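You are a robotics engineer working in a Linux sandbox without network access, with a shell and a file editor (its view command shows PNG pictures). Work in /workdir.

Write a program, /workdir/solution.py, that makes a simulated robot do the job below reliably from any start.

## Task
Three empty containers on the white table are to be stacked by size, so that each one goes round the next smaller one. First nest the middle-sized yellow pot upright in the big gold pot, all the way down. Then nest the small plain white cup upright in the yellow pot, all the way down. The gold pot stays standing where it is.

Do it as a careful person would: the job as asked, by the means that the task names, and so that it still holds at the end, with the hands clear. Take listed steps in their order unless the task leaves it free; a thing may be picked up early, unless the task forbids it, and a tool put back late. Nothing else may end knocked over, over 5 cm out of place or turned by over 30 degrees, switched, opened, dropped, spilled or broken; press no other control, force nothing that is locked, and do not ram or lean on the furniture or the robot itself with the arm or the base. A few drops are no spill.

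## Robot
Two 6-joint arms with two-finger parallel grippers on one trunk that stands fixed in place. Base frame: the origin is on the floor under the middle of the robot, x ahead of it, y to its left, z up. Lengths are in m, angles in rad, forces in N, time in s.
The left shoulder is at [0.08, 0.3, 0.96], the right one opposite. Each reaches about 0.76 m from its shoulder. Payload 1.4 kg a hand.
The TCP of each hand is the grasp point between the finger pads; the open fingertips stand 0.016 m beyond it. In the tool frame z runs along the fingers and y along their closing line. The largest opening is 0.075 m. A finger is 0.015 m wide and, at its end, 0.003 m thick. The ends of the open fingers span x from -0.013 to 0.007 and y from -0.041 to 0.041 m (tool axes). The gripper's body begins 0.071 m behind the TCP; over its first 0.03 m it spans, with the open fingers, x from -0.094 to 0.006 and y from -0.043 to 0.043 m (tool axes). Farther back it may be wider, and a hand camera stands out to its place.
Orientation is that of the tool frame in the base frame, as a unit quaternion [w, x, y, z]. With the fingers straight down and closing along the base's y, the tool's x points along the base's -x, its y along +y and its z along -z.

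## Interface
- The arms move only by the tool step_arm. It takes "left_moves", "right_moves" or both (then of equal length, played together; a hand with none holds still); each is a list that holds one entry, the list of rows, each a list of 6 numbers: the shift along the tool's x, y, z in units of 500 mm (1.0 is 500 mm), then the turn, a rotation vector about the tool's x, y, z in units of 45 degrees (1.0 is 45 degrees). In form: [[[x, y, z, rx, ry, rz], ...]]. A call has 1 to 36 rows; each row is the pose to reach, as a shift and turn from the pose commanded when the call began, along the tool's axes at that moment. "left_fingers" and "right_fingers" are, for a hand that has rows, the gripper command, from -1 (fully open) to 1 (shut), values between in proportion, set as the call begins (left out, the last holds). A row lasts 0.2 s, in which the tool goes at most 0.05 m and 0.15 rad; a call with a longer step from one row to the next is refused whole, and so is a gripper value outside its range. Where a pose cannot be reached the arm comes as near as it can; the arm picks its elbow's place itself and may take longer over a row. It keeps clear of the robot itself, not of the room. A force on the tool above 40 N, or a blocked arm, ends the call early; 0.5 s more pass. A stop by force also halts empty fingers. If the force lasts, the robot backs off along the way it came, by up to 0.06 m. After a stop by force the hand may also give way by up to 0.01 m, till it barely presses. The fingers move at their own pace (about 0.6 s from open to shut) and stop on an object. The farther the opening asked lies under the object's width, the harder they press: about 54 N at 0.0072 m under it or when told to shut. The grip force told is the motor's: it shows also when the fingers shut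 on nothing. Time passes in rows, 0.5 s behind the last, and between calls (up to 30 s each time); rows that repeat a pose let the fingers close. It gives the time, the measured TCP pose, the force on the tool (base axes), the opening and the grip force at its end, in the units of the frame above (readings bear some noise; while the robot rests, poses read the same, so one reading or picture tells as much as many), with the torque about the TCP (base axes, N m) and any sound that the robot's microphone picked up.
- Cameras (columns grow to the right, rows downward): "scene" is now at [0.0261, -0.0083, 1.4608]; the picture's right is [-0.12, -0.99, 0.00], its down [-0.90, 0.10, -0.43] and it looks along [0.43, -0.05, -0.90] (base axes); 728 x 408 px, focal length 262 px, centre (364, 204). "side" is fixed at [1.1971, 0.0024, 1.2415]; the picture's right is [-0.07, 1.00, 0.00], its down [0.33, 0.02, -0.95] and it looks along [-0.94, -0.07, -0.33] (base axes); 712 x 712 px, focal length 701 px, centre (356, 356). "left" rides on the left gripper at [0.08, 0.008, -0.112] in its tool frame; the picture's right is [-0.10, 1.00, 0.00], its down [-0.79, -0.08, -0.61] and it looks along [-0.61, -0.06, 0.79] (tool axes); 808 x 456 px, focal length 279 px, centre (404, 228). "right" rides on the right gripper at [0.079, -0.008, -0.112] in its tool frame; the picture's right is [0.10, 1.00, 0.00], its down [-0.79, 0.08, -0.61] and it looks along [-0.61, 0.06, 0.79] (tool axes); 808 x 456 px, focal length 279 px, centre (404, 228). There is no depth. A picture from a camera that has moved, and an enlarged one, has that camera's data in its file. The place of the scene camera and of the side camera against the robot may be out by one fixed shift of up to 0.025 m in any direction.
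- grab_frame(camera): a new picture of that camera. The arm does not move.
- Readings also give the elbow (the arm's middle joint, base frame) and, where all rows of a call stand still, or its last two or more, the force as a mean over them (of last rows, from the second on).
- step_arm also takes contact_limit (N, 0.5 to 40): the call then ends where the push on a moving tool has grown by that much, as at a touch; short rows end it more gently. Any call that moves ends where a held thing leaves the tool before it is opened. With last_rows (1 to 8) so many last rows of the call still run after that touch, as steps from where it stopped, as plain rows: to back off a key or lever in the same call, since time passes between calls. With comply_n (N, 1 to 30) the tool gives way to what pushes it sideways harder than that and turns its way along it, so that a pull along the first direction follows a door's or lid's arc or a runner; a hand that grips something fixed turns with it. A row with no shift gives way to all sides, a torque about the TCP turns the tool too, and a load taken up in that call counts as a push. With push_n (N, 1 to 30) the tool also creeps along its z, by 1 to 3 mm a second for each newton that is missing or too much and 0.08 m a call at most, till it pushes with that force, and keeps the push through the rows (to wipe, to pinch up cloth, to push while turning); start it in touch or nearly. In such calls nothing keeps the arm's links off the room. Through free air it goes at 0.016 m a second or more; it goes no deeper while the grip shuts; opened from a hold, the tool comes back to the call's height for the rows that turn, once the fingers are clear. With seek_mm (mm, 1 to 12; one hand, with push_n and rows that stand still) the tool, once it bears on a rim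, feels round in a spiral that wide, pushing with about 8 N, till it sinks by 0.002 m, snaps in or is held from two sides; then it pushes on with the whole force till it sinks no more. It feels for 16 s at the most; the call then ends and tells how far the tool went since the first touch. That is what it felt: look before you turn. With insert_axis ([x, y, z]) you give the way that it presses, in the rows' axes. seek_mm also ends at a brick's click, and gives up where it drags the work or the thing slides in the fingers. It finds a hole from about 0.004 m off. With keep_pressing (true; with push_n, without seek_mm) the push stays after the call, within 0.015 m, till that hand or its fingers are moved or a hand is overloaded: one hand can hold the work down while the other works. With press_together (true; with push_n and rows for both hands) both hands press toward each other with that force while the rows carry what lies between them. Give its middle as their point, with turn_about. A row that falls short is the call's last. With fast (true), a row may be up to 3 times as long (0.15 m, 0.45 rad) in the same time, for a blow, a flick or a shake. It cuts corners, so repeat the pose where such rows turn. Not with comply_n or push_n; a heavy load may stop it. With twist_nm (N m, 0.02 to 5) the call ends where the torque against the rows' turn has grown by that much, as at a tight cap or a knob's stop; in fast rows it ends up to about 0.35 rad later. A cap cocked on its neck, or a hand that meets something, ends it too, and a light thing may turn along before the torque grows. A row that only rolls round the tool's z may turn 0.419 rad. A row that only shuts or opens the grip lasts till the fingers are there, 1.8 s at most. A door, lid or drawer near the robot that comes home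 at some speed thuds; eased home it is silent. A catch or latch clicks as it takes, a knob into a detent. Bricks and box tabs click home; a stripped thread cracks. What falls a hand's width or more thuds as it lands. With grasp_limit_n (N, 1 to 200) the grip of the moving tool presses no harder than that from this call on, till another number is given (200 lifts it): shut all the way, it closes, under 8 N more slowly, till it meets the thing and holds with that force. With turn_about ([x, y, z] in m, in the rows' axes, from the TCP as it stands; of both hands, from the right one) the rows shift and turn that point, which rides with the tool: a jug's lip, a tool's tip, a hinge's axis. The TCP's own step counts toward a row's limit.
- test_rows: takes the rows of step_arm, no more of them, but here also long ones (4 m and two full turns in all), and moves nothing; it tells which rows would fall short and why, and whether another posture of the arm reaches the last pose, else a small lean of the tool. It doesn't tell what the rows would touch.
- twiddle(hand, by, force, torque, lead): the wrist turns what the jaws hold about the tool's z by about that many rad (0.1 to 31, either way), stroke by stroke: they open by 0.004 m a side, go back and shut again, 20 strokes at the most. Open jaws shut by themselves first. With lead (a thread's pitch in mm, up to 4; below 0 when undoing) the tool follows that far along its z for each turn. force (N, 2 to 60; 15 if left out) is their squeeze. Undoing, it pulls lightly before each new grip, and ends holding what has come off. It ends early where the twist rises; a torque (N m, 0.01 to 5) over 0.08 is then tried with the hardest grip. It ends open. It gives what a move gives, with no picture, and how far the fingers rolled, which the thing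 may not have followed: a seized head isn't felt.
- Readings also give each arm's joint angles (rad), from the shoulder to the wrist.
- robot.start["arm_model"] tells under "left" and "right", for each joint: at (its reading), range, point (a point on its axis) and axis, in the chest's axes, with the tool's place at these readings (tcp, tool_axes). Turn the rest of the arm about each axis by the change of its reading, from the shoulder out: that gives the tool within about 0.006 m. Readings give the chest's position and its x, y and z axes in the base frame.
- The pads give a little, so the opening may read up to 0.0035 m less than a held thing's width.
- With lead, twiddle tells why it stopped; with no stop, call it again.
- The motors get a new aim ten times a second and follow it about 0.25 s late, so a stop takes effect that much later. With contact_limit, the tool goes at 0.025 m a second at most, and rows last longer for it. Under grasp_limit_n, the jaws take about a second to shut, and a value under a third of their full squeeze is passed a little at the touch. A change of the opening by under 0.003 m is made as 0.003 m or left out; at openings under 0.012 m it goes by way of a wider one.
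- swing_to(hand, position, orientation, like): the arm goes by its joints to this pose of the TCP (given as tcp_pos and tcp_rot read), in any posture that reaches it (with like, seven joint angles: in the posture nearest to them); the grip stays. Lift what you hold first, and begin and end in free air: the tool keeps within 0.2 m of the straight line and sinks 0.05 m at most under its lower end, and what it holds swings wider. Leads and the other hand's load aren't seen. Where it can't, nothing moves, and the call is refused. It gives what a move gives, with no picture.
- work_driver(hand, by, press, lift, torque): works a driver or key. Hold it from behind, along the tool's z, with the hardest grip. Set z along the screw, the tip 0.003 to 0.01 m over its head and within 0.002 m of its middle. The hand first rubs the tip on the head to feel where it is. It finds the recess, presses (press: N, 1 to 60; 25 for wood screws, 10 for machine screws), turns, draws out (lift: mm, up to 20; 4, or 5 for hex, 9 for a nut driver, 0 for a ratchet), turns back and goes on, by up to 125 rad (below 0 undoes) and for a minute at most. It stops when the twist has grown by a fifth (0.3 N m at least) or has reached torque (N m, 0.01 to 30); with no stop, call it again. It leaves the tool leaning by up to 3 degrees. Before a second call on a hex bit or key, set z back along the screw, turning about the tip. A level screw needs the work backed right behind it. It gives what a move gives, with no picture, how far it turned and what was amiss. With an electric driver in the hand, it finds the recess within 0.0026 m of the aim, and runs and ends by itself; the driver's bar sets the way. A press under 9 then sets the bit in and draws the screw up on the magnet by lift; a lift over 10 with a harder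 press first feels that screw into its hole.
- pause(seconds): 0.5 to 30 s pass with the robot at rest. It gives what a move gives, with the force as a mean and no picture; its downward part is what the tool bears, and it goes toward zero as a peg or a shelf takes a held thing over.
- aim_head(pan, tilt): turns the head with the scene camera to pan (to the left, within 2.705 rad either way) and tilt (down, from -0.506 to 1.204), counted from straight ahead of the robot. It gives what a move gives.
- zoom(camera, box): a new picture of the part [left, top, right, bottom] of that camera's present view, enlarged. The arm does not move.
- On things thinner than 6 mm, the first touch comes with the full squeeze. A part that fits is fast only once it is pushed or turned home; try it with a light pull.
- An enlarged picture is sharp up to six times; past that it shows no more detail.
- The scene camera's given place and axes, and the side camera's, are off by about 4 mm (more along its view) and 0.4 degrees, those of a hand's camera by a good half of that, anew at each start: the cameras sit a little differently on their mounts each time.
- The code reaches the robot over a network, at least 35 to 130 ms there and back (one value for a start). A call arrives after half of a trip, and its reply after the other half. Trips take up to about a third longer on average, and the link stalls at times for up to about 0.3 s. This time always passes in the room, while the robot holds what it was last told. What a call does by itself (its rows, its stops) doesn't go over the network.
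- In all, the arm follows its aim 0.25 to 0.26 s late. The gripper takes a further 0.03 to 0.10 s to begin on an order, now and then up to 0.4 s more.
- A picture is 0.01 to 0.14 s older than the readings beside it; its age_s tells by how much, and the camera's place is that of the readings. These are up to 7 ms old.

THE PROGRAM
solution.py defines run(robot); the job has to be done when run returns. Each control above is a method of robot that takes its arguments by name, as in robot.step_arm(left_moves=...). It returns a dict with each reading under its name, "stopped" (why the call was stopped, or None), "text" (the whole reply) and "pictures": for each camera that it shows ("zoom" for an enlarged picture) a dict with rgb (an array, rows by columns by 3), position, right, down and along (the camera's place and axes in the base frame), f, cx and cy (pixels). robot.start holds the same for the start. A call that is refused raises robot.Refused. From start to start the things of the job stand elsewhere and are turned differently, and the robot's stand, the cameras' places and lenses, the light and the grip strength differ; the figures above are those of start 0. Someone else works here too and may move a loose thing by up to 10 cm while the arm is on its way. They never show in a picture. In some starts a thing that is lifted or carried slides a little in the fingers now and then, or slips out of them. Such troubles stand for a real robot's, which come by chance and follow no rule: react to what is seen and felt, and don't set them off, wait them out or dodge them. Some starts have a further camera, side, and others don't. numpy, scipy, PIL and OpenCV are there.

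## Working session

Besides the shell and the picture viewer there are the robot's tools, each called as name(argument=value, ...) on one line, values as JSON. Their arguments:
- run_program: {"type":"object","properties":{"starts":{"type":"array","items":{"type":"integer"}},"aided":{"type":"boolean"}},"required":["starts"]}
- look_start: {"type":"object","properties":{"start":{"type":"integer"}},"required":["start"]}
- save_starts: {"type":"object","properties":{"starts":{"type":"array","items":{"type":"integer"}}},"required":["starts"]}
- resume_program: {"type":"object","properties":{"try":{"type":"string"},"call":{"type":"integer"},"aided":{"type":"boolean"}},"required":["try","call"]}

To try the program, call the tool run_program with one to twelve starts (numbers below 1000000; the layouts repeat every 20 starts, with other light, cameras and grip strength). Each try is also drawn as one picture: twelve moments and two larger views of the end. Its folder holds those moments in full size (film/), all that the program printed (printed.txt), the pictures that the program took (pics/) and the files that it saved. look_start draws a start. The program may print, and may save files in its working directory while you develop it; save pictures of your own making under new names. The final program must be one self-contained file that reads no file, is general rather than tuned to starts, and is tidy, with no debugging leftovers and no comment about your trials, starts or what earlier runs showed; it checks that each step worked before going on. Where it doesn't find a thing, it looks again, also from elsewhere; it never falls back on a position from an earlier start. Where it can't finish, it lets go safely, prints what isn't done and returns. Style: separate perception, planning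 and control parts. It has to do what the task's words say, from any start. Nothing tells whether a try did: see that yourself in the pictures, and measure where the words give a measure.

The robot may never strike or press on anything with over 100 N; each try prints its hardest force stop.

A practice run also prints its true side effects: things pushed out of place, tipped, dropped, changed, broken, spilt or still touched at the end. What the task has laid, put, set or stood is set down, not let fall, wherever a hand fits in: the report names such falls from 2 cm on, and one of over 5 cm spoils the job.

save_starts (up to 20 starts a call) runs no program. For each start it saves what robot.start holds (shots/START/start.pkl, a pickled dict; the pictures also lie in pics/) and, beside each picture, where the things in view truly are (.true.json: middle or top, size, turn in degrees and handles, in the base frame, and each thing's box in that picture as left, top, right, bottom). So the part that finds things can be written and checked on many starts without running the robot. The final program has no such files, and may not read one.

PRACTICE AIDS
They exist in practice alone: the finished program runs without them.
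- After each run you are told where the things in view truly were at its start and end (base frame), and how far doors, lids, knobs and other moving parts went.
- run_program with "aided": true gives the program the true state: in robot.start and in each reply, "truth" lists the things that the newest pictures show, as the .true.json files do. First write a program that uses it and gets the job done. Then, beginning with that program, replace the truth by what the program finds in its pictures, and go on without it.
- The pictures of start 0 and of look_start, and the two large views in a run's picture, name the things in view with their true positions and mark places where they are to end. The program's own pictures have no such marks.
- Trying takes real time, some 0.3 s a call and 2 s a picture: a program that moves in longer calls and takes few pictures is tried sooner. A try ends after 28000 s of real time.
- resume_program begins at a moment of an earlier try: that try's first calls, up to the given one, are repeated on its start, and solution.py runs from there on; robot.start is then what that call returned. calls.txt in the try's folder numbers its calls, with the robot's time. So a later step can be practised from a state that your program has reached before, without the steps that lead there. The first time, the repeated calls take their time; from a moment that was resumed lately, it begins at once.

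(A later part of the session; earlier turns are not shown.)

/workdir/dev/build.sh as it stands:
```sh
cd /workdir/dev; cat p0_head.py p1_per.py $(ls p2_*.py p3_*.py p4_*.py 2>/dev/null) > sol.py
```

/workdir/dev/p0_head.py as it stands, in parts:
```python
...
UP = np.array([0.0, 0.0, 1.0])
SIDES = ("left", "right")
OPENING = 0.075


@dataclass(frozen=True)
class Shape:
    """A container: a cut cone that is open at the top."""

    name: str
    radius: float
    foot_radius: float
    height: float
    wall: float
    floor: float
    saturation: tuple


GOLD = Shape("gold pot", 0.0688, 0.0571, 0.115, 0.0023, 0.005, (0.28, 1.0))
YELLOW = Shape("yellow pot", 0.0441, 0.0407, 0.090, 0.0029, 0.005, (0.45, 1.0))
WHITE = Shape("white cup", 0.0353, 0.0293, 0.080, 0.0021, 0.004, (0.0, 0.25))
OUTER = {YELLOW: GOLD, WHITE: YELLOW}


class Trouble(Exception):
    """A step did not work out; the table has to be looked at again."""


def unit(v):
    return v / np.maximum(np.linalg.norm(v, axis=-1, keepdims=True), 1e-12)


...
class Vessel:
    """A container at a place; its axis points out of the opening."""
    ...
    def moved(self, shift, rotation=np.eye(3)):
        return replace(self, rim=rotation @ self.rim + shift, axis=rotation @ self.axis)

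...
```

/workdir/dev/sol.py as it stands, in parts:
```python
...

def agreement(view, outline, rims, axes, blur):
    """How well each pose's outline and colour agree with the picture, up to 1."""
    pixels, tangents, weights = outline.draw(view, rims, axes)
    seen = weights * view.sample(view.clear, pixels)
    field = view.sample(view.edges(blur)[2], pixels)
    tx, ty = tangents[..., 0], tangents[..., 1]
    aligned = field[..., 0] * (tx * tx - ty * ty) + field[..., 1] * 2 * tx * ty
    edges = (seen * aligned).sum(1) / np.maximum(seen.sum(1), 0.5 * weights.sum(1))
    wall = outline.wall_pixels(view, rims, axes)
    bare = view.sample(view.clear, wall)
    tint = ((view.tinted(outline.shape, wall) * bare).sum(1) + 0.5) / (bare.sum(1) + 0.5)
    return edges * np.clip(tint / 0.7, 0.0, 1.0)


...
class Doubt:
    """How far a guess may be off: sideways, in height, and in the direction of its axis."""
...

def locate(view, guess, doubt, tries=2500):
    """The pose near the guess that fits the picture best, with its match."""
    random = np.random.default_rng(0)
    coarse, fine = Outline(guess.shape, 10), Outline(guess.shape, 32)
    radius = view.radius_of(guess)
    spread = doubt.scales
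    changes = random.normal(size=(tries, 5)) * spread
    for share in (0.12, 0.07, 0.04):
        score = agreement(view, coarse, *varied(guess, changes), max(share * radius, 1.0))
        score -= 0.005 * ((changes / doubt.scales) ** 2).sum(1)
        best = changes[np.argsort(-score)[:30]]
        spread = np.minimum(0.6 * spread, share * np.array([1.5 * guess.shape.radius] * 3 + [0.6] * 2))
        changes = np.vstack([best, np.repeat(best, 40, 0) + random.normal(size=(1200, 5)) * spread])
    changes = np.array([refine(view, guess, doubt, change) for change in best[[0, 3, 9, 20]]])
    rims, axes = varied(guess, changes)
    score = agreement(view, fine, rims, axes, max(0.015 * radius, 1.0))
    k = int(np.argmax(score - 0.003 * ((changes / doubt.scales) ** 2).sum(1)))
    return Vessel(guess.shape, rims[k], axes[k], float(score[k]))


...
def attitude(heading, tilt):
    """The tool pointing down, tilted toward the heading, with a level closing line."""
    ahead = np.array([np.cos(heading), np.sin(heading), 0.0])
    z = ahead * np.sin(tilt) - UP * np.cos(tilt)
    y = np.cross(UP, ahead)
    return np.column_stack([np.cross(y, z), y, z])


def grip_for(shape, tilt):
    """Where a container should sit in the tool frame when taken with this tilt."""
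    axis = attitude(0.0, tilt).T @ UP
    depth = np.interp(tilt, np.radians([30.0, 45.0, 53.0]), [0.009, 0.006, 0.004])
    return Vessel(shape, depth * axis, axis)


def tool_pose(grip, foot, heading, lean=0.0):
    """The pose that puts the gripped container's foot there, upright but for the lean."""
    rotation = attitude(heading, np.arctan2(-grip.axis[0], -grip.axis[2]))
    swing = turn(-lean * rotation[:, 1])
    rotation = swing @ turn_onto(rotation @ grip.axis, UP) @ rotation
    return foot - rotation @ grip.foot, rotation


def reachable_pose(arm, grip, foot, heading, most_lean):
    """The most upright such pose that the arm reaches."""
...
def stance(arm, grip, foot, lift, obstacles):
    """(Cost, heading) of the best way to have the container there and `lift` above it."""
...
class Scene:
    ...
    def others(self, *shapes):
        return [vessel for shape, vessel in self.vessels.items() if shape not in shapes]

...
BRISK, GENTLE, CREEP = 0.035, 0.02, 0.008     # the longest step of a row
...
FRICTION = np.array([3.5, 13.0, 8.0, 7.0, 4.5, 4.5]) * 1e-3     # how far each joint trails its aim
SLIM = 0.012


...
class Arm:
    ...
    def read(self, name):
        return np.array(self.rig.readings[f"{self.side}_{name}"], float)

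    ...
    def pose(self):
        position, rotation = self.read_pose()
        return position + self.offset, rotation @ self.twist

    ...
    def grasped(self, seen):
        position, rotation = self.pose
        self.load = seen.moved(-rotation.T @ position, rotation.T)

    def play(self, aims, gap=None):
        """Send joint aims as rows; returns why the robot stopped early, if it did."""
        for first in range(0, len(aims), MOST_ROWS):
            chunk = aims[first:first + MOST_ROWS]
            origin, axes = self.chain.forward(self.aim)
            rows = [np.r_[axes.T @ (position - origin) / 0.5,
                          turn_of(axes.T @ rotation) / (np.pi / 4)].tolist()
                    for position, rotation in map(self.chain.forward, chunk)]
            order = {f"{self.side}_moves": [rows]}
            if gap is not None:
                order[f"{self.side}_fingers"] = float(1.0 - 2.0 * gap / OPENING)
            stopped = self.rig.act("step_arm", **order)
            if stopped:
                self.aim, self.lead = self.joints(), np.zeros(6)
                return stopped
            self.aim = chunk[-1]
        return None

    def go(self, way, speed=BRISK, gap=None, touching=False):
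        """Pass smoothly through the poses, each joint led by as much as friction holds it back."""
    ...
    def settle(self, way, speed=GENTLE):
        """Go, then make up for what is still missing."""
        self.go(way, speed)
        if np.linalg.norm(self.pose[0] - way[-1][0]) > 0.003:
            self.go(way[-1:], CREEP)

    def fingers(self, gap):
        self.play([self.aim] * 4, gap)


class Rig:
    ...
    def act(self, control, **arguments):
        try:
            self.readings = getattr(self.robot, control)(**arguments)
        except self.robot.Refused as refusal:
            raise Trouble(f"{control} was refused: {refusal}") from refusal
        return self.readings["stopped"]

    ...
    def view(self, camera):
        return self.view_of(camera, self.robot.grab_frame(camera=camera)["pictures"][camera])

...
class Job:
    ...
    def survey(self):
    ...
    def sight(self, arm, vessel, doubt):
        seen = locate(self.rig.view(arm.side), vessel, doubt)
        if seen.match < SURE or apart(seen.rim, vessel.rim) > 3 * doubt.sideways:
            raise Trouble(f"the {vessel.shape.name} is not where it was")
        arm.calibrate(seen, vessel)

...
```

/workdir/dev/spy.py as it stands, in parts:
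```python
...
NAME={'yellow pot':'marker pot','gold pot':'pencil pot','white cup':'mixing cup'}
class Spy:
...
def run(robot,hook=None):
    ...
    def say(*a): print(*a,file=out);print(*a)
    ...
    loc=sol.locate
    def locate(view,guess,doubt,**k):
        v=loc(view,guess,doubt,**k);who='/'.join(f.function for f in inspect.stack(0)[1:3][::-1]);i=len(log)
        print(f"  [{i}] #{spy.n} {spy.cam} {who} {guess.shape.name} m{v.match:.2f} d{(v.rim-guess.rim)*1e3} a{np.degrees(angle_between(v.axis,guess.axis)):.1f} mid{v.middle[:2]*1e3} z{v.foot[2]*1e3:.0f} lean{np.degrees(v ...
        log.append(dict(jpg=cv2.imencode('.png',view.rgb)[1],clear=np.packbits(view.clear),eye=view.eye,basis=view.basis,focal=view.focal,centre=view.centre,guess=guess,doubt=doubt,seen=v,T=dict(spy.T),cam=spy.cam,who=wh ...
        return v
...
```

View /workdir/runs/011_start7/film.png

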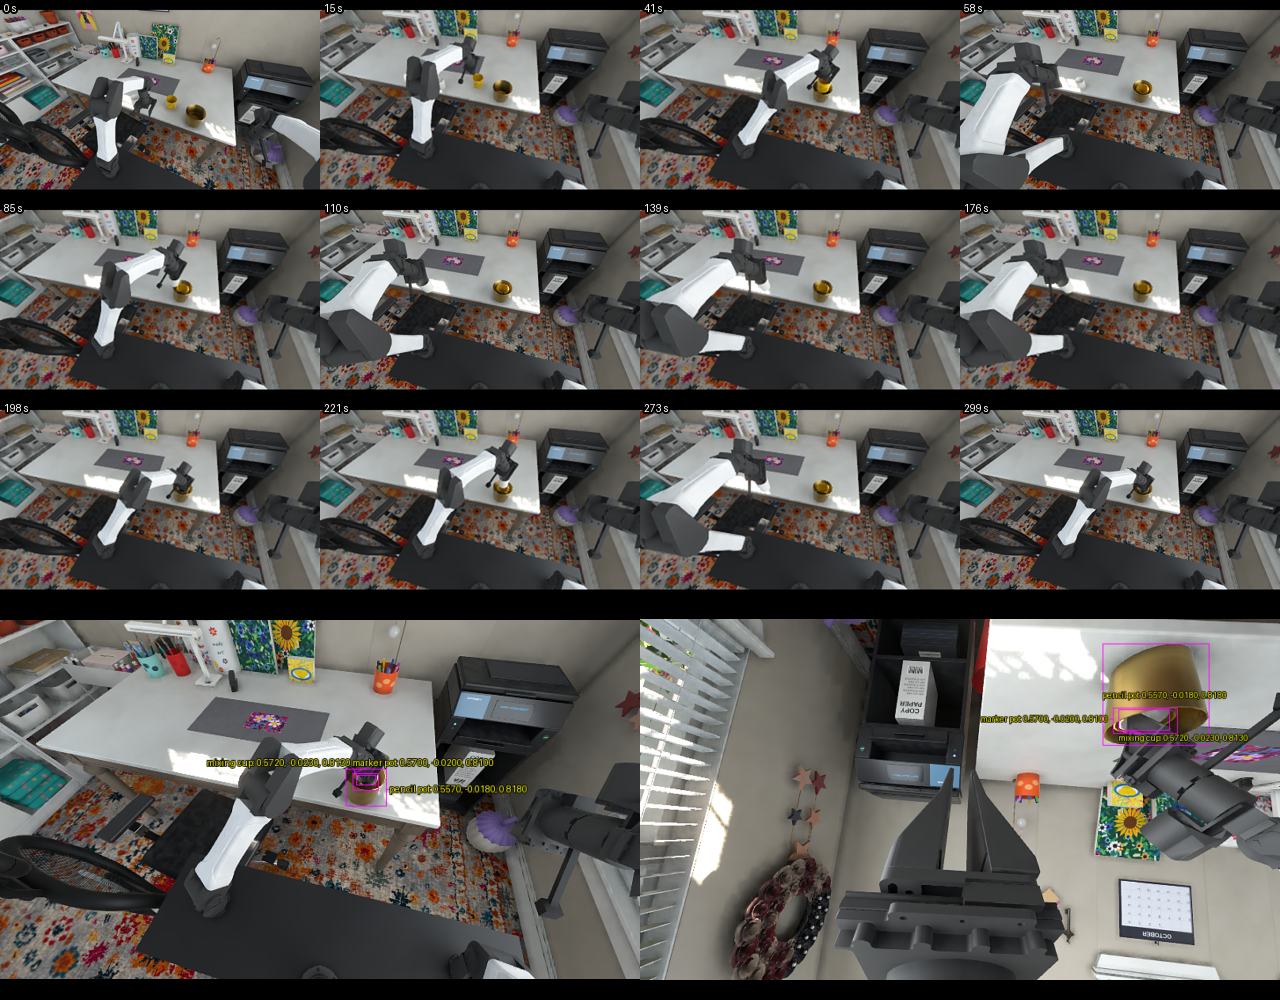

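```bash
cd /workdir/dev; mkdir -p old; cp p*.py sol.py old/
python - <<'E'
import re
def sub(f,a,b,n=1):
    s=open(f).read();assert s.count(a)>=1,(f,a);open(f,'w').write(s.replace(a,b) if n==0 else s.replace(a,b,n))
f='p1_per.py'
sub(f,'''def agreement(view, outline, rims, axes, blur):
    """How well each pose's outline and colour agree with the picture, up to 1."""''','''def agreement(view, outline, rims, axes, blur, visible=0.5):
    """How well each pose's outline and colour agree with the picture, up to 1.

    A pose that shows less than the `visible` share of its outline is marked down.
    """''')
sub(f,'np.maximum(seen.sum(1), 0.5 * weights.sum(1))','np.maximum(seen.sum(1), visible * weights.sum(1))')
sub(f,'def locate(view, guess, doubt, tries=2500):','def locate(view, guess, doubt, visible=0.5):')
sub(f,'size=(tries, 5)','size=(2500, 5)')
sub(f,'max(share * radius, 1.0))\n        score -=','max(share * radius, 1.0), visible)\n        score -=')
sub(f,'max(0.015 * radius, 1.0))','max(0.015 * radius, 1.0), visible)')
f='p0_head.py'
sub(f,'OPENING = 0.075\n','OPENING = 0.075\nSLIM = 0.012\n')
sub('p3_ctl.py','SLIM = 0.012\n','')
f='p2_plan.py'
sub(f,'''def grip_for(shape, tilt):
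    """Where a container should sit in the tool frame when taken with this tilt."""
    axis = attitude(0.0, tilt).T @ UP
    depth = np.interp(tilt, np.radians([30.0, 45.0, 53.0]), [0.009, 0.006, 0.004])
    return Vessel(shape, depth * axis, axis)
''','''@dataclass(frozen=True)
class Grip(Vessel):
    """A container in the tool frame: on spread fingers, or pinched by its wall."""

    pinched: bool = False

    @property
    def tilt(self):
        return float(np.arctan2(-self.axis[0], -self.axis[2]))

    @property
    def loose_gap(self):
        return 0.03 if self.pinched else SLIM


def spread_grip(shape, tilt):
    axis = attitude(0.0, tilt).T @ UP
    depth = np.interp(tilt, np.radians([30.0, 45.0, 53.0]), [0.009, 0.006, 0.004])
    return Grip(shape, depth * axis, axis)


def pinch_grip(shape, tilt, side):
    axis = attitude(0.0, tilt).T @ UP
    return Grip(shape, 0.006 * axis + [0.0, side * (shape.radius - 0.004), 0.0], axis, pinched=True)
''')
sub(f,'attitude(heading, np.arctan2(-grip.axis[0], -grip.axis[2]))','attitude(heading, grip.tilt)')
sub(f,'grip_for(shape, tilt)','spread_grip(shape, tilt)')
f='p3_ctl.py'
sub(f,'''        self.load = seen.moved(-rotation.T @ position, rotation.T)
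''','''        self.load = replace(self.load, rim=rotation.T @ (seen.rim - position), axis=rotation.T @ seen.axis)
''')
sub(f,'def play(self, aims, gap=None):','def play(self, aims, gap=None, **options):')
sub(f,'self.rig.act("step_arm", **order)','self.rig.act("step_arm", **order, **options)')
sub(f,'''    def fingers(self, gap):
        self.play([self.aim] * 4, gap)''','''    def fingers(self, gap, force=200.0):
        self.play([self.aim] * (4 if force > 100 else 7), gap, grasp_limit_n=force)''')
sub('spy.py','def locate(view,guess,doubt,**k):\n        v=loc(view,guess,doubt,**k)','def locate(view,guess,doubt,*a,**k):\n        v=loc(view,guess,doubt,*a,**k)')
E
bash build.sh
cat > x1.py <<'E'
"""grip experiment"""
import spy,sol
from sol import *
def hook(job,S,say):
    def trial(name,shape,grip,force):
        job.survey();scene=job.scene;v=scene.vessels[shape];best=None
        for arm in job.rig.arms:
            c,h=stance(arm,grip,v.foot,.04,scene.others(shape))
            if h is not None and (best is None or c<best[0]): best=c,h,arm
        if not best: say(name,'no stance');return
        c,h,arm=best
        over=lambda f:reachable_pose(arm,grip,f,h,.3)
        high=v.foot+(scene.clear_height+.05-v.rim[2])*UP
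        arm.go([over(high-.03*np.array([np.cos(h),np.sin(h),0]))],gap=grip.loose_gap)
        job.sight(arm,v,Doubt(.02,.012,.06))
        arm.settle([over(v.foot+.035*UP)]);job.sight(arm,v,Doubt(.008,.006,.04))
        for _ in range(3):
            arm.settle([over(v.foot)],CREEP);job.sight(arm,v,Doubt(.004,.004,.025))
            if np.linalg.norm(arm.pose[0]-over(v.foot)[0])<.003:break
        arm.load=grip;arm.grasped(v);o=[]
        def rel(m=0):
            g=arm.load;hd=unit(np.cross([0,1,0],g.axis));Q=np.array([hd,np.cross(g.axis,hd),g.axis]);T=S.T[spy.NAME[shape.name]]
            o.append(f"{np.round(Q@-g.rim*1e3).astype(int)} t{np.degrees(g.tilt):.0f} r{np.degrees(g.axis[1]):.0f} g{arm.gap*1e3:.0f} F{arm.read('gripper_force'):.0f} m{m:.1f} T{T['tilt']}")
        def look():
            f=sol.locate(job.rig.view(arm.side),arm.held,Doubt(.008,.01,.15))
            if f.match>.5: arm.grasped(f)
            rel(f.match)
        arm.fingers(0. if grip.pinched else OPENING,force);look()
        arm.go([over(v.foot+.04*UP)],CREEP);look()
        arm.go([over(v.foot+.1*UP),over(v.foot+.04*UP)],GENTLE);look()
        arm.go([reachable_pose(arm,arm.load,v.foot-.004*UP,h,.3)],CREEP,touching=True)
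        g,arm.load=arm.load,None
        arm.fingers(g.loose_gap);arm.go([reachable_pose(arm,g,v.foot+.06*UP,h,.3)],GENTLE)
        say(name,' | '.join(o))
    def G(shape,t,d,u=0):
        R=attitude(0.,np.radians(t));return Grip(shape,R.T@np.array([-u,0,d]),R.T@UP)
    P=lambda sh,t,s:pinch_grip(sh,np.radians(t),s)
    def run():
        for name,shape,grip,force in [('c30 d9',WHITE,G(WHITE,30,.009),200.),('c43 d6',WHITE,G(WHITE,43,.006),200.),('c43 d1',WHITE,G(WHITE,43,.001),200.),('c43 d12',WHITE,G(WHITE,43,.012),200.),
                ('c43 d6 F15',WHITE,G(WHITE,43,.006),15.),('c43 d6 u4',WHITE,G(WHITE,43,.006,.004),200.),('c pinch50',WHITE,P(WHITE,50,1),15.),('y pinch58',YELLOW,P(YELLOW,58,-1),20.)]:
            for k in range(2):
                try: trial(name,shape,grip,force);break
                except Trouble as e: say(name,e)
    job.run=run
E
cat > ../solution.py <<'E'
import sys; sys.path.insert(0,'/workdir/dev')
import spy,x1
def run(robot): spy.run(robot,x1.hook)
E
python -c "import x1"
```

```text
(no output)
```

run_program(starts=[7,17,10,1,11,16,6,15], aided=true)

```text
start 7: the program ran to its end; ended at 301 s after 184 calls; force stops 0; side effects: none; picture: runs/012_start7/film.png
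truly, at the start (base frame, m): marker pot middle [0.633, 0.183, 0.805], turned -91.0 degrees; pencil pot middle [0.557, -0.018, 0.818], turned 100.0 degrees; mixing cup middle [0.544, 0.473, 0.8], turned 46.0 degrees
truly, at the end (base frame, m): marker pot middle [0.637, 0.182, 0.805], turned -99.0 degrees; pencil pot middle [0.557, -0.018, 0.818], turned 100.0 degrees; mixing cup middle [0.594, 0.396, 0.8], turned 48.0 degrees; desk mat middle [0.88, 0.54, 0.761], turned -90.0 degrees
c30 d9 the white cup is not where it was
c30 d9 [ 7 -1 -8] t30 r-0 g47 F0 m0.9 T1 | [ 7 -1 -7] t30 r-0 g47 F0 m0.9 T1 | [ 8 -1 -8] t30 r-0 g47 F0 m0.9 T0
c43 d6 [ 7 -1 -1] t41 r-1 g50 F0 m0.9 T4 | [ 8 -1 -1] t41 r-1 g50 F0 m0.9 T2 | [ 8 -1 -1] t41 r-1 g50 F0 m0.9 T2
c43 d1 [ 3 -2  0] t43 r-4 g49 F0 m0.9 T3 | [ 3 -3  0] t42 r-4 g49 F0 m0.9 T4 | [ 3 -3  1] t43 r-4 g50 F0 m0.9 T4
c43 d12 [ 8 -1 -4] t40 r0 g48 F0 m0.9 T6 | [ 8 -1 -4] t40 r0 g48 F0 m0.9 T3 | [ 8 -1 -4] t40 r0 g48 F0 m0.9 T4
c43 d6 F15 [ 8 -1 -2] t40 r-0 g51 F0 m0.9 T4 | [ 8 -1 -1] t39 r-1 g51 F0 m0.9 T2 | [ 7 -1 -1] t40 r-0 g51 F0 m0.9 T3
c43 d6 u4 [ 8 -1 -3] t40 r-1 g49 F0 m0.9 T4 | [ 9 -1 -3] t40 r-1 g50 F0 m0.9 T2 | [ 7 -1 -2] t41 r-1 g50 F0 m0.9 T2
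c pinch50 [  4 -32  -5] t50 r1 g7 F35 m0.8 T1 | [  4 -32  -5] t49 r2 g6 F34 m0.9 T2 | [  4 -33  -6] t49 r3 g6 F34 m0.9 T3
y pinch58 [ 5 40 -5] t59 r-1 g8 F30 m1.0 T0 | [ 5 39 -5] t59 r-1 g8 F31 m1.0 T3 | [ 6 39 -5] t59 r-1 g8 F30 m0.9 T1
real 926s | gold pot true [557. -18.] z760 tilt0 | yellow pot true [637. 182.] z760 tilt0 | white cup true [594. 396.] z760 tilt0

start 17: the program ran to its end; ended at 303 s after 187 calls; force stops 0; side effects: none; picture: runs/012_start17/film.png
truly, at the start (base frame, m): marker pot middle [0.61, -0.034, 0.805], turned -32.0 degrees; pencil pot middle [0.408, -0.199, 0.818], turned 151.0 degrees; mixing cup middle [0.501, 0.277, 0.8], turned 21.0 degrees; desk mat middle [0.73, 0.39, 0.761], turned -90.0 degrees
truly, at the end (base frame, m): marker pot middle [0.612, -0.036, 0.805], turned -35.0 degrees; pencil pot middle [0.408, -0.199, 0.818], turned 151.0 degrees; mixing cup middle [0.487, 0.364, 0.8], turned -16.0 degrees; desk mat middle [0.73, 0.39, 0.761], turned -90.0 degrees
c30 d9 [ 2  1 -7] t30 r0 g46 F0 m0.8 T1 | [ 1  2 -6] t30 r0 g46 F0 m1.0 T0 | [ 1  2 -6] t29 r0 g47 F0 m1.0 T1
c43 d6 the white cup is not where it was
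c43 d6 [ 1  1 -2] t41 r1 g50 F0 m0.9 T5 | [ 1  2 -2] t41 r1 g50 F0 m0.9 T3 | [ 1  2 -2] t40 r1 g50 F0 m0.9 T3
c43 d1 [-2  1 -2] t43 r-1 g48 F0 m0.9 T1 | [-1  1 -2] t43 r-1 g48 F0 m0.9 T1 | [-1  0 -2] t43 r-1 g49 F0 m0.9 T2
c43 d12 [ 2  1 -5] t36 r0 g48 F0 m0.8 T10 | [ 1  1 -4] t35 r1 g48 F0 m0.8 T8 | [ 1  1 -5] t35 r1 g48 F0 m0.8 T9
c43 d6 F15 [ 2  1 -5] t39 r0 g48 F0 m0.9 T5 | [ 2  1 -4] t39 r0 g48 F0 m0.9 T4 | [ 2  1 -5] t39 r0 g48 F0 m0.9 T4
c43 d6 u4 [ 4  1 -5] t41 r-0 g48 F0 m0.8 T2 | [ 3  1 -4] t42 r-1 g48 F0 m0.9 T1 | [ 3  2 -4] t42 r-1 g48 F0 m0.9 T1
c pinch50 [ -3 -31  -5] t50 r1 g6 F18 m0.8 T0 | [ -3 -31  -4] t48 r4 g6 F15 m0.9 T4 | [ -3 -31  -4] t48 r4 g6 F16 m0.9 T4
y pinch58 [ 1 40 -5] t57 r-0 g6 F18 m1.0 T0 | [ 1 40 -5] t55 r-2 g5 F18 m1.0 T2 | [ 1 40 -6] t55 r-2 g5 F17 m1.0 T3
real 916s | gold pot true [ 408. -199.] z760 tilt0 | yellow pot true [612. -36.] z760 tilt0 | white cup true [487. 364.] z760 tilt0

start 10: the program ran to its end; ended at 332 s after 268 calls; force stops 0; side effects: mix cup tipped; picture: runs/012_start10/film.png
truly, at the start (base frame, m): marker pot middle [0.53, 0.074, 0.805], turned -155.0 degrees; pencil pot middle [0.516, -0.115, 0.818], turned -47.0 degrees; mixing cup middle [0.484, 0.211, 0.8], turned 40.0 degrees
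truly, at the end (base frame, m): marker pot middle [0.53, 0.074, 0.805], turned -155.0 degrees; pencil pot middle [0.516, -0.115, 0.818], turned -47.0 degrees; mixing cup middle [0.5, -0.027, 0.033], turned -124.0 degrees
c30 d9 [ 5  0 -7] t30 r-0 g47 F0 m0.9 T1 | [ 4 -1 -6] t30 r-0 g47 F0 m0.8 T0 | [ 4 -1 -7] t29 r-0 g47 F0 m0.9 T1
c43 d6 [ 5 -1 -1] t42 r0 g51 F0 m0.8 T4 | [ 5 -1 -1] t42 r0 g51 F0 m0.9 T1 | [ 5 -1 -1] t42 r0 g51 F0 m0.9 T1
c43 d1 [ 0 -1 -1] t43 r0 g48 F0 m0.8 T0 | [ 0 -1 -1] t43 r-0 g48 F0 m0.9 T0 | [ 0 -1  0] t43 r0 g48 F0 m0.9 T1
c43 d12 [ 5 -2 -4] t44 r-1 g46 F0 m0.8 T3 | [ 7 -1 -5] t43 r-1 g46 F0 m0.9 T1 | [ 8 -2 -5] t43 r-0 g47 F0 m0.9 T2
c43 d6 F15 cannot find the white cup
c43 d6 F15 cannot find the white cup
c43 d6 u4 stopped in row 8 (left hand): the held thing left the tool; the commanded pose is now the measured one
c43 d6 u4 cannot find the white cup
c pinch50 cannot find the white cup
c pinch50 cannot find the white cup
y pinch58 cannot find the white cup
y pinch58 cannot find the white cup
real 1031s | gold pot true [ 516. -115.] z760 tilt0 | yellow pot true [530.  74.] z760 tilt0 | white cup true [500. -27.] z-20 tilt85

start 1: the program ran to its end; ended at 256 s after 152 calls; force stops 0; side effects: none; picture: runs/012_start1/film.png
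truly, at the start (base frame, m): marker pot middle [0.577, 0.032, 0.805], turned 89.0 degrees; pencil pot middle [0.669, -0.169, 0.818], turned -37.0 degrees; mixing cup middle [0.644, 0.164, 0.8], turned 76.0 degrees
truly, at the end (base frame, m): marker pot middle [0.581, 0.031, 0.805], turned 87.0 degrees; pencil pot middle [0.669, -0.169, 0.818], turned -37.0 degrees; mixing cup middle [0.651, 0.124, 0.8], turned 104.0 degrees
c30 d9 no stance
c43 d6 the white cup is not where it was
c43 d6 [ 3  1 -6] t49 r-1 g53 F0 m0.8 T3 | [5 2 2] t42 r-2 g53 F0 m0.8 T2 | [5 1 2] t42 r-2 g53 F0 m0.9 T2
c43 d1 [ 0 -1  0] t42 r-3 g48 F0 m0.9 T3 | [ 2 -1  0] t41 r-4 g48 F0 m0.9 T3 | [2 0 0] t41 r-4 g48 F0 m0.9 T5
c43 d12 [ 9  1 -5] t40 r0 g48 F0 m0.9 T4 | [ 9  1 -5] t40 r0 g48 F0 m1.0 T3 | [ 9  1 -5] t40 r0 g48 F0 m0.9 T3
c43 d6 F15 [ 7  1 -1] t43 r-1 g51 F0 m0.9 T2 | [ 7  1 -1] t42 r-1 g51 F0 m0.9 T1 | [ 8  1 -1] t42 r-1 g51 F0 m1.0 T2
c43 d6 u4 [ 5  2 -2] t44 r0 g48 F0 m0.8 T0 | [ 4  2 -2] t44 r-0 g49 F0 m0.9 T1 | [ 7  2 -3] t43 r0 g49 F0 m0.9 T0
c pinch50 no stance
y pinch58 [ 2 43 -7] t59 r-2 g8 F19 m0.9 T0 | [ 2 41 -6] t57 r-3 g7 F37 m1.0 T3 | [ 3 42 -7] t56 r-4 g7 F37 m1.0 T4
real 835s | gold pot true [ 669. -169.] z760 tilt0 | yellow pot true [581.  31.] z760 tilt0 | white cup true [651. 124.] z760 tilt0

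start 11: the program ran to its end; ended at 291 s after 170 calls; force stops 0; side effects: none; picture: runs/012_start11/film.png
truly, at the start (base frame, m): marker pot middle [0.503, 0.096, 0.805], turned 124.0 degrees; pencil pot middle [0.526, -0.167, 0.818], turned -11.0 degrees; mixing cup middle [0.581, 0.32, 0.8], turned 21.0 degrees
truly, at the end (base frame, m): marker pot middle [0.555, 0.152, 0.805], turned 136.0 degrees; pencil pot middle [0.526, -0.167, 0.818], turned -11.0 degrees; mixing cup middle [0.555, 0.312, 0.8], turned -102.0 degrees
c30 d9 [ 1 -2 -8] t30 r1 g44 F0 m0.8 T1 | [ 2 -2 -9] t30 r1 g44 F0 m0.9 T1 | [ 1 -2 -9] t30 r1 g44 F0 m0.8 T1
c43 d6 [ 1 -1 -3] t41 r-0 g49 F0 m0.8 T5 | [ 1 -2 -3] t40 r0 g49 F0 m0.8 T2 | [ 1 -2 -3] t40 r0 g49 F0 m0.8 T3
c43 d1 [-1 -1  1] t43 r0 g52 F0 m0.9 T2 | [-1 -1  1] t43 r1 g52 F0 m0.8 T1 | [-1 -1  1] t42 r0 g52 F0 m0.9 T1
c43 d12 [ 3 -1 -7] t39 r0 g45 F0 m0.8 T6 | [ 3 -1 -7] t39 r1 g45 F0 m0.9 T5 | [ 3 -1 -7] t39 r1 g45 F0 m0.9 T5
c43 d6 F15 [ 1 -2 -3] t42 r-0 g49 F0 m0.8 T4 | [ 1 -2 -3] t41 r0 g49 F0 m0.9 T1 | [ 1 -2 -3] t41 r0 g49 F0 m0.8 T2
c43 d6 u4 [ 1 -2 -4] t40 r-0 g48 F0 m0.9 T4 | [ 1 -2 -4] t40 r0 g48 F0 m0.9 T3 | [ 1 -2 -4] t40 r0 g48 F0 m0.9 T4
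c pinch50 [ -2 -34  -7] t52 r2 g6 F24 m0.8 T1 | [ -2 -33  -6] t50 r4 g6 F15 m0.7 T4 | [ -2 -34  -5] t46 r5 g6 F13 m0.8 T6
y pinch58 stopped in row 6 (left hand): the held thing left the tool; the commanded pose is now the measured one
Traceback (most recent call last):
  File "/workdir/dev/spy.py", line 56, in run
    try: job.run()
         ~~~~~~~^^
  File "/workdir/dev/x1.py", line 42, in run
    try: trial(name,shape,grip,force);break
         ~~~~~^^^^^^^^^^^^^^^^^^^^^^^
  File "/workdir/dev/x1.py", line 6, in trial
    job.survey();scene=job.scene;v=scene.vessels[shape];best=None
                                   ~~~~~~~~~~~~~^^^^^^^
KeyError: Shape(name='yellow pot', radius=0.0441, foot_radius=0.0407, height=0.09, wall=0.0029, floor=0.005, saturation=(0.45, 1.0))

real 701s | gold pot true [ 526. -167.] z760 tilt0 | yellow pot true [555. 152.] z760 tilt0 | white cup true [555. 312.] z760 tilt0

start 16: the program ran to its end; ended at 136 s after 79 calls; force stops 0; side effects: mix cup is still touched; picture: runs/012_start16/film.png
truly, at the start (base frame, m): marker pot middle [0.45, -0.088, 0.805], turned -72.0 degrees; pencil pot middle [0.544, -0.272, 0.818], turned -129.0 degrees; mixing cup middle [0.598, 0.147, 0.8], turned -160.0 degrees; chair seat middle [0.563, 0.519, 0.552], turned to 0.0 degrees (shut 0.0, open 360.0)
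truly, at the end (base frame, m): marker pot middle [0.45, -0.088, 0.805], turned -72.0 degrees; pencil pot middle [0.544, -0.272, 0.818], turned -129.0 degrees; mixing cup middle [0.672, 0.165, 0.856], turned -153.0 degrees; desk mat middle [0.933, -0.028, 0.761], turned -135.0 degrees
truly, parts that move: chair seat turns from 0 (shut) to 360 (open) degrees: 0 at the start, 0 to 0 on the way, 0 at the end
c30 d9 the white cup is not where it was
c30 d9 no stance
c43 d6 [ 7 -1 -4] t43 r1 g46 F0 m0.8 T1 | [ 6  0 -3] t44 r2 g48 F0 m0.9 T2 | [ 6  0 -2] t44 r2 g48 F0 m0.9 T2
c43 d1 [1 1 0] t43 r3 g48 F0 m0.8 T3 | [2 0 0] t42 r3 g48 F0 m0.8 T3 | [2 0 0] t42 r3 g48 F0 m0.8 T3
c43 d12 [10  0 -6] t43 r-2 g46 F0 m0.8 T2 | [12 -1 -7] t42 r-1 g47 F0 m0.9 T1 | [11 -1 -7] t42 r-1 g47 F0 m0.8 T2
c43 d6 F15 the left arm cannot reach its way
c43 d6 F15 the left arm cannot reach its way
c43 d6 u4 the left arm cannot reach its way
c43 d6 u4 the left arm cannot reach its way
c pinch50 the left arm cannot reach its way
c pinch50 the left arm cannot reach its way
y pinch58 the left arm cannot reach its way
y pinch58 the left arm cannot reach its way
real 427s | gold pot true [ 544. -272.] z760 tilt0 | yellow pot true [450. -88.] z760 tilt0 | white cup true [672. 165.] z812 tilt5

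start 6: the program ran to its end; ended at 363 s after 289 calls; force stops 0; side effects: mix cup tipped; picture: runs/012_start6/film.png
truly, at the start (base frame, m): marker pot middle [0.687, -0.059, 0.805], turned -166.0 degrees; pencil pot middle [0.518, -0.161, 0.818], turned -40.0 degrees; mixing cup middle [0.54, 0.271, 0.8], turned 3.0 degrees
truly, at the end (base frame, m): marker pot middle [0.687, -0.059, 0.805], turned -166.0 degrees; pencil pot middle [0.518, -0.161, 0.818], turned -40.0 degrees; mixing cup middle [0.778, -0.148, 0.033], turned -148.0 degrees
c30 d9 [ 7  0 -7] t30 r-0 g46 F0 m0.8 T1 | [ 7  0 -8] t30 r-0 g46 F0 m0.9 T0 | [ 7  0 -8] t30 r-0 g46 F0 m0.9 T1
c43 d6 [6 0 0] t42 r-1 g50 F0 m0.9 T3 | [6 0 0] t42 r-0 g50 F0 m1.0 T1 | [ 6 -1  0] t42 r-0 g50 F0 m0.9 T2
c43 d1 [ 3  0 -1] t44 r-0 g47 F0 m0.9 T0 | [ 3  0 -1] t44 r-0 g47 F0 m0.9 T1 | [ 5 -1 -2] t43 r-0 g48 F0 m0.9 T1
c43 d12 [  3   2 -10] t50 r-5 g45 F0 m0.8 T4 | [ 9  0 -6] t41 r-2 g45 F0 m0.9 T3 | [10  0 -6] t40 r-1 g45 F0 m0.9 T4
c43 d6 F15 cannot find the white cup
c43 d6 F15 cannot find the white cup
c43 d6 u4 stopped in row 10 (left hand): the held thing left the tool; the commanded pose is now the measured one
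c43 d6 u4 cannot find the white cup
c pinch50 cannot find the white cup
c pinch50 cannot find the white cup
y pinch58 cannot find the white cup
y pinch58 cannot find the white cup
real 1124s | gold pot true [ 518. -161.] z760 tilt0 | yellow pot true [687. -59.] z760 tilt0 | white cup true [ 778. -148.] z-21 tilt85

start 15: the program ran to its end; ended at 340 s after 247 calls; force stops 0; side effects: mix cup is still touched; picture: runs/012_start15/film.png
truly, at the start (base frame, m): marker pot middle [0.483, 0.222, 0.805], turned 109.0 degrees; pencil pot middle [0.534, 0.026, 0.818], turned 61.0 degrees; mixing cup middle [0.524, 0.462, 0.8], turned 69.0 degrees
truly, at the end (base frame, m): marker pot middle [0.483, 0.222, 0.805], turned 109.0 degrees; pencil pot middle [0.534, 0.026, 0.818], turned 61.0 degrees; mixing cup middle [0.323, 0.278, 1.016], turned 56.0 degrees
c30 d9 [ 2  0 -9] t30 r-0 g48 F0 m0.9 T1 | [ 1  0 -8] t30 r-0 g48 F0 m0.9 T0 | [ 1  0 -7] t30 r-0 g48 F0 m1.0 T1
c43 d6 the white cup is not where it was
c43 d6 [ 2 -1 -6] t43 r-1 g47 F0 m0.8 T1 | [ 2 -1 -5] t44 r-1 g47 F0 m0.9 T2 | [ 2  0 -5] t44 r-1 g48 F0 m0.9 T2
c43 d1 [1 0 0] t44 r0 g51 F0 m0.9 T0 | [-1 -1 -2] t47 r1 g52 F0 m0.8 T0 | [0 0 0] t43 r0 g52 F0 m0.9 T0
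c43 d12 [ 4  0 -7] t37 r-0 g48 F0 m0.9 T9 | [ 4  0 -8] t37 r-0 g48 F0 m0.9 T6 | [ 4  0 -7] t37 r-0 g48 F0 m0.9 T7
c43 d6 F15 [ 1  0 -3] t44 r-0 g49 F0 m0.8 T0 | [ 1  0 -3] t44 r-0 g49 F0 m0.9 T1 | [ 1  0 -3] t44 r-0 g49 F0 m0.9 T1
c43 d6 u4 [ 5  0 -7] t42 r-0 g48 F0 m0.8 T1 | [ 4  0 -6] t42 r-0 g48 F0 m0.9 T1 | [ 4  0 -6] t42 r0 g48 F0 m0.9 T1
c pinch50 cannot find the white cup
c pinch50 cannot find the white cup
y pinch58 cannot find the white cup
y pinch58 cannot find the white cup
real 984s | gold pot true [534.  26.] z760 tilt0 | yellow pot true [483. 222.] z760 tilt0 | white cup true [323. 278.] z971 tilt6
```

```bash
cd /workdir/runs; for s in 10 6; do echo == $s; grep -n -B9 -A6 "^c43 d12" 012_start$s/dbg.txt | cut -c1-230; done; echo == 15;  grep -n -B9 -A4 "^c43 d6 u4" 012_start15/dbg.txt | cut -c1-230; echo == 11; grep -n -B9 -A4 "^y pinch" 012_start11/dbg.txt | cut -c1-230;  echo == 16; grep -n -B9 -A4 -m1 "cannot reach" 012_start16/dbg.txt | cut -c1-230
```

```text
== 10
75-  #77 t125.1 left settle at[474.  226.4 823.9] err[ 0.5 -0.1 -0.1] [ 0.1 -0.1  0.1] gap0.0123 F[ 0.3 -0.1  3.1] off[-5.3 10.2  2.1] tw[-0.7 -1.6  0.6]
76-  [42] #78 left trial/sight white cup m0.72 d[-0.4  0.2 -0.2] a0.3 mid[473.3 226.6] z756 lean0.3 | true [481. 216.] z760 tilt0
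77-  [43] #80 left trial/look white cup m0.79 d[-3.4  2.3 -7.6] a1.3 mid[480.  225.9] z756 lean1.8 | true [484. 215.] z759 tilt3
78-  #81 t134.5 left trial at[471.9 226.4 864.3] err[-1.6 -0.1  0.2] [-0.1  0.6 -0.1] gap0.0465 F[ 0.  -0.4 -3.5] off[-4.9 10.   2.4] tw[-0.8 -1.3  0.7]
79-  [44] #82 left trial/look white cup m0.87 d[-2.5 -0.   0.6] a0.6 mid[464.5 229.4] z789 lean0.6 | true [471. 217.] z792 tilt1
80-  #83 t137.4 left trial at[473.7 226.4 862.4] err[ 0.2 -0.1 -1.7] [ 0.3 -0.1 -0.1] gap0.0468 F[0.3 0.3 1.8] off[-4.9 10.   2.4] tw[-0.8 -1.3  0.7]
81-  [45] #84 left trial/look white cup m0.87 d[-0.1  0.1 -0.5] a0.2 mid[466.6 229.6] z787 lean0.7 | true [473. 219.] z790 tilt2
82-  #85 t140.0 left trial at[482.6 224.3 832. ] err[1.9 0.6 4.5] [-0.1 -0.7  0.1] gap0.0468 F[-1.5  0.   5.2] off[-4.9 10.   2.4] tw[-0.8 -1.3  0.7]
83-  #87 t143.3 left trial at[480.4 224.2 892. ] err[-0.3  0.5  0.5] [-0.6  0.   0.2] gap0.0375 F[-0.3 -0.7 -2.9] off[-4.9 10.   2.4] tw[-0.8 -1.3  0.7]
84:c43 d12 [ 5 -2 -4] t44 r-1 g46 F0 m0.8 T3 | [ 7 -1 -5] t43 r-1 g46 F0 m0.9 T1 | [ 8 -2 -5] t43 r-0 g47 F0 m0.9 T2
85-  #88 t147.1 left park at[ 297.6  401.4 1051.8] err[-1.7  0.1  1.8] [ 0.4 -0.7  0.3] gap0.0364 F[ 0.4 -1.1 -2.3] off[-4.9 10.   2.4] tw[-0.8 -1.3  0.7]
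86-  [46] #91 scenez survey/find_standing gold pot m0.89 d[ 2.2 -2.2 -3.7] a0.3 mid[ 506.4 -102.4] z756 lean0.3 | true [ 516. -115.] z760 tilt0
87-  [47] #91 scenez survey/contents white cup m0.03 d[-33.3 -17.1  -2. ] a0.2 mid[ 472.8 -119.4] z764 lean0.2 | true [289. 389.] z981 tilt5
88-  [48] #91 scenez survey/contents yellow pot m0.13 d[ 15.8 -17.3   1.6] a0.2 mid[ 521.8 -119.5] z763 lean0.2 | true [530.  74.] z760 tilt0
89-  [49] #92 scenez survey/find_standing yellow pot m0.94 d[0.6 1.2 1.1] a0.6 mid[521.1  85.2] z757 lean0.6 | true [530.  74.] z760 tilt0
90-  [50] #93 scenez survey/find_standing white cup m0.25 d[ 2.5  9.2 -6.5] a0.1 mid[ 730.5 -418.7] z750 lean0.1 | true [289. 389.] z981 tilt5
== 6
76-  #79 t132.4 left settle at[544.4 270.  827.3] err[0.3 0.4 0.2] [ 0.1  0.5 -0.1] gap0.012 F[-4.5  0.4  1.1] off[ 8.6 -1.4  9.5] tw[-1.2 -2.9  0.6]
77-  [41] #80 left trial/sight white cup m0.77 d[-1.1  0.3 -0.2] a0.3 mid[543.2 269.8] z759 lean0.3 | true [538. 270.] z760 tilt0
78-  [42] #82 left trial/look white cup m0.79 d[-0.9 -3.  -1.6] a9.3 mid[547.2 268.5] z766 lean8.0 | true [540. 269.] z759 tilt4
79-  #83 t141.8 left trial at[543.7 269.4 865.3] err[-0.4 -0.3 -1.8] [-0.2  0.5  0.3] gap0.0447 F[ 0.6 -0.5 -2.5] off[ 9.7 -1.6  9.7] tw[-1.4 -2.7  0.7]
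80-  [43] #84 left trial/look white cup m0.91 d[-6.6  3.1 -4.8] a10.0 mid[536.1 270.5] z791 lean2.5 | true [529. 270.] z789 tilt3
81-  #85 t144.9 left trial at[543.4 270.1 866.7] err[-0.7  0.4 -0.4] [ 0.2  0.2 -0.1] gap0.0447 F[ 1.  -0.7  1.3] off[ 9.7 -1.6  9.7] tw[-1.4 -2.7  0.7]
82-  [44] #86 left trial/look white cup m0.94 d[-1.6  0.8  0.1] a1.1 mid[535.  271.7] z792 lean3.3 | true [528. 270.] z790 tilt4
83-  #87 t147.7 left trial at[558.5 269.3 834.7] err[4.1 0.6 5.5] [ 0.  -1.1 -0.1] gap0.045 F[-3.7 -0.7  1.9] off[ 9.7 -1.6  9.7] tw[-1.4 -2.7  0.7]
84-  #89 t151.4 left trial at[553.8 268.1 892.9] err[-0.6 -0.6 -0.3] [-0.2 -0.   0.2] gap0.0362 F[ 2.5  1.  -2.1] off[ 9.7 -1.6  9.7] tw[-1.4 -2.7  0.7]
85:c43 d12 [  3   2 -10] t50 r-5 g45 F0 m0.8 T4 | [ 9  0 -6] t41 r-2 g45 F0 m0.9 T3 | [10  0 -6] t40 r-1 g45 F0 m0.9 T4
86-  #90 t155.4 left park at[ 297.8  401.1 1049.4] err[-1.8 -0.1 -0.6] [-0.  -0.8  0.2] gap0.0362 F[ 0.9 -0.4 -2.9] off[ 9.7 -1.6  9.7] tw[-1.4 -2.7  0.7]
87-  [45] #93 scenez survey/find_standing gold pot m0.91 d[-2.2  0.1 -3.7] a0.1 mid[ 525.9 -155.8] z756 lean0.1 | true [ 518. -161.] z760 tilt0
88-  [46] #93 scenez survey/contents white cup m0.01 d[-30.9 -16.   -1.8] a0.4 mid[ 494.8 -172.1] z765 lean0.4 | true [272. 404.] z975 tilt4
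89-  [47] #93 scenez survey/contents yellow pot m0.07 d[ -4.9 -17.1  -0.1] a0.1 mid[ 520.9 -173. ] z761 lean0.1 | true [687. -59.] z760 tilt0
90-  [48] #94 scenez survey/find_standing yellow pot m0.96 d[-1.9 -2.6 -1. ] a0.2 mid[694.3 -54.6] z755 lean0.2 | true [687. -59.] z760 tilt0
91-  [49] #95 scenez survey/find_standing white cup m0.23 d[10.3 -3.5  8.9] a0.1 mid[ 730.1 -415.5] z765 lean0.1 | true [272. 404.] z975 tilt4
== 15
130-  #134 t210.4 left settle at[465.5 549.2 835.6] err[ 0.7  0.1 -0.1] [-0.1 -0.1  0.1] gap0.0117 F[-0.5  0.4  3.3] off[-17.1  -4.7  -5.8] tw[ 0.5  1.8 -0.2]
131-  [72] #135 left trial/sight white cup m0.84 d[ 1.7 -1.7 -0.7] a0.2 mid[463.2 545.3] z761 lean0.2 | true [481. 549.] z760 tilt0
132-  [73] #137 left trial/look white cup m0.84 d[-2.   1.4  1. ] a0.7 mid[461.5 548.9] z763 lean1.3 | true [482. 551.] z760 tilt1
133-  #138 t219.9 left trial at[463.7 547.3 874.1] err[-1.  -1.8 -1.6] [-0.2  0.1  0.2] gap0.0477 F[-2.5 -0.8 -3.4] off[-18.9  -3.1  -5.1] tw[ 0.4  2.  -0.1]
134-  [74] #139 left trial/look white cup m0.86 d[ 1.3  0.7 -0.5] a0.3 mid[460.9 545.8] z800 lean0.4 | true [480. 548.] z796 tilt1
135-  #140 t223.2 left trial at[463.9 550.5 876.1] err[-0.8  1.4  0.4] [-0.   0.1 -0.3] gap0.048 F[ 0.4 -0.6  1.5] off[-18.9  -3.1  -5.1] tw[ 0.4  2.  -0.1]
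136-  [75] #141 left trial/look white cup m0.88 d[-0.3 -0.  -0.4] a0.4 mid[461.  549.1] z802 lean0.9 | true [482. 549.] z798 tilt1
137-  #142 t226.3 left trial at[466.4 550.6 837.3] err[1.7 1.9 5.2] [ 0.5 -0.9 -0. ] gap0.0489 F[-1.2 -0.1  2.5] off[-18.9  -3.1  -5.1] tw[ 0.4  2.  -0.1]
138-  #144 t229.8 left trial at[464.6 548.3 896.1] err[-0.1 -0.4  0. ] [ 0.1  0.1 -0. ] gap0.045 F[ 3.2  2.5 -1.1] off[-18.9  -3.1  -5.1] tw[ 0.4  2.  -0.1]
139:c43 d6 u4 [ 5  0 -7] t42 r-0 g48 F0 m0.8 T1 | [ 4  0 -6] t42 r-0 g48 F0 m0.9 T1 | [ 4  0 -6] t42 r0 g48 F0 m0.9 T1
140-  #145 t233.2 left park at[ 296.1  402.3 1052.8] err[-3.4  1.1  2.8] [ 0.3 -1.  -0.2] gap0.045 F[-0.1  1.3 -2.3] off[-18.9  -3.1  -5.1] tw[ 0.4  2.  -0.1]
141-  [76] #148 scenez survey/find_standing gold pot m0.94 d[-0.6 -0.4 -1.3] a0.3 mid[511.5  27.8] z759 lean0.3 | true [534.  26.] z760 tilt0
142-  [77] #148 scenez survey/contents white cup m-0.01 d[-4.2 -8.4 -0.7] a0.1 mid[507.2  19.3] z768 lean0.1 | true [308. 401.] z974 tilt5
143-  [78] #148 scenez survey/contents yellow pot m-0.04 d[ -7.5 -14.9  -0.9] a0.0 mid[503.9  12.7] z763 lean0.0 | true [483. 222.] z760 tilt0
== 11
150-  #157 t268.6 left settle at[520.4 140.8 874.2] err[ 0.5 -0.4  1. ] [ 0.1 -0.3 -0. ] gap0.0297 F[-4.1  1.1  0. ] off[-1.3  9.6 -9.4] tw[0.5 0.8 0.2]
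151-  [83] #158 left trial/sight yellow pot m0.91 d[-0.3 -1.   0.1] a0.2 mid[503.5 103.5] z754 lean0.2 | true [503.  96.] z760 tilt0
152-  #159 t271.4 left settle at[519.2 140.2 836.8] err[-0.7 -1.1 -1.4] [ 0.1 -0.  -0.4] gap0.0297 F[ 0.9 -0.4  2.4] off[-1.  10.5 -9.4] tw[0.5 1.  0.3]
153-  [84] #160 left trial/sight yellow pot m0.95 d[ 0.  -0.6 -0.6] a0.3 mid[503.8 103.7] z754 lean0.3 | true [503.  96.] z760 tilt0
154-  [85] #162 left trial/look yellow pot m0.95 d[-1.2  2.  -0.7] a1.2 mid[502.5 106.3] z754 lean0.9 | true [501.  97.] z760 tilt0
155-  #163 t278.0 left trial at[515.1 145.8 870.1] err[-4.8  4.6 -8.2] [0.8 2.  0.5] gap0.0069 F[ 0.8  0.5 -4.5] off[-1.  11.1 -8.6] tw[0.4 1.1 0.5]
156-  [86] #164 left trial/look yellow pot m0.95 d[ 0.3 -0.3 -1.8] a2.8 mid[500.  113.1] z785 lean2.7 | true [498. 102.] z787 tilt2
157-   !! #165 stopped in row 6 (left hand): the held thing left the tool; the commanded pose is now the measured one []
158-  #165 t280.0 left trial at[523.7 138.5 943.3] err[ 3.8 -2.7 65. ] [-0.9 -2.6 -0.3] gap0.0 F[-0.3  0.4  1.1] off[-1.  11.1 -8.6] tw[0.4 1.1 0.5]
159:y pinch58 stopped in row 6 (left hand): the held thing left the tool; the commanded pose is now the measured one
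160-  #166 t287.3 left park at[ 339.4  459.7 1046.1] err[-1.2  0.1  2.3] [ 0.5 -0.5  0.1] gap0.0 F[ 0.8 -0.3 -1.9] off[-1.  11.1 -8.6] tw[0.4 1.1 0.5]
161-  [87] #169 scenez survey/find_standing gold pot m0.91 d[ 5.7 -7.7 -6.6] a0.0 mid[ 525.7 -155.7] z753 lean0.0 | true [ 526. -167.] z760 tilt0
162-  [88] #169 scenez survey/contents white cup m-0.00 d[-16.4 -14.2  -1. ] a0.0 mid[ 509.3 -169.9] z762 lean0.0 | true [555. 312.] z760 tilt0
163-  [89] #169 scenez survey/contents yellow pot m0.06 d[ -8.7 -15.7  -0. ] a0.1 mid[ 517.  -171.5] z758 lean0.1 | true [555. 152.] z760 tilt0
== 16
71-  [42] #72 left trial/look white cup m0.75 d[-10.    1.3  -6.5] a1.8 mid[690.1 166.3] z761 lean2.0 | true [678. 167.] z759 tilt2
72-  #73 t126.8 left trial at[690.6 167.9 861.9] err[-1.6  1.5 -6.6] [0.1 0.9 0.4] gap0.0469 F[ 0.  -0.7 -2.8] off[17.6 -2.2 -0.7] tw[-0.6  0.9  0.3]
73-  [43] #74 left trial/look white cup m0.86 d[-1.6  1.1  0.5] a1.0 mid[679.1 171.7] z789 lean0.9 | true [668. 170.] z786 tilt1
74-  #75 t129.9 left trial at[692.3 164.4 875. ] err[ 0.1 -2.   6.5] [-0.1 -0.8 -0.6] gap0.0469 F[-0.9  0.   1.6] off[17.6 -2.2 -0.7] tw[-0.6  0.9  0.3]
75-  [44] #76 left trial/look white cup m0.83 d[ 0.4 -0.1 -0. ] a0.1 mid[682.3 168.1] z801 lean1.8 | true [671. 169.] z799 tilt2
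76-  #77 t132.8 left trial at[705.8 162.6 835. ] err[ 2.6 -0.6  5.2] [-0.1 -0.7  0.5] gap0.0469 F[-8.5  1.4  1.5] off[17.6 -2.2 -0.7] tw[-0.6  0.9  0.3]
77-  #79 t136.1 left trial at[702.5 162.9 887.1] err[-0.7 -0.3 -6.7] [-0.2  0.9  0.4] gap0.0366 F[-4.5  1.  -1.6] off[17.6 -2.2 -0.7] tw[-0.6  0.9  0.3]
78-c43 d12 [10  0 -6] t43 r-2 g46 F0 m0.8 T2 | [12 -1 -7] t42 r-1 g47 F0 m0.9 T1 | [11 -1 -7] t42 r-1 g47 F0 m0.8 T2
79-  #79 t136.1 left park at[702.5 162.9 887.1] err[ 402.9 -238.1 -162.9] [ -1.3  -1.6 -34.4] gap0.0366 F[-4.5  1.  -1.6] off[17.6 -2.2 -0.7] tw[-0.6  0.9  0.3]
80:c43 d6 F15 the left arm cannot reach its way
81-  #79 t136.1 left park at[702.5 162.9 887.1] err[ 402.9 -238.1 -162.9] [ -1.3  -1.6 -34.4] gap0.0366 F[-4.5  1.  -1.6] off[17.6 -2.2 -0.7] tw[-0.6  0.9  0.3]
82-c43 d6 F15 the left arm cannot reach its way
83-  #79 t136.1 left park at[702.5 162.9 887.1] err[ 402.9 -238.1 -162.9] [ -1.3  -1.6 -34.4] gap0.0366 F[-4.5  1.  -1.6] off[17.6 -2.2 -0.7] tw[-0.6  0.9  0.3]
84-c43 d6 u4 the left arm cannot reach its way
```

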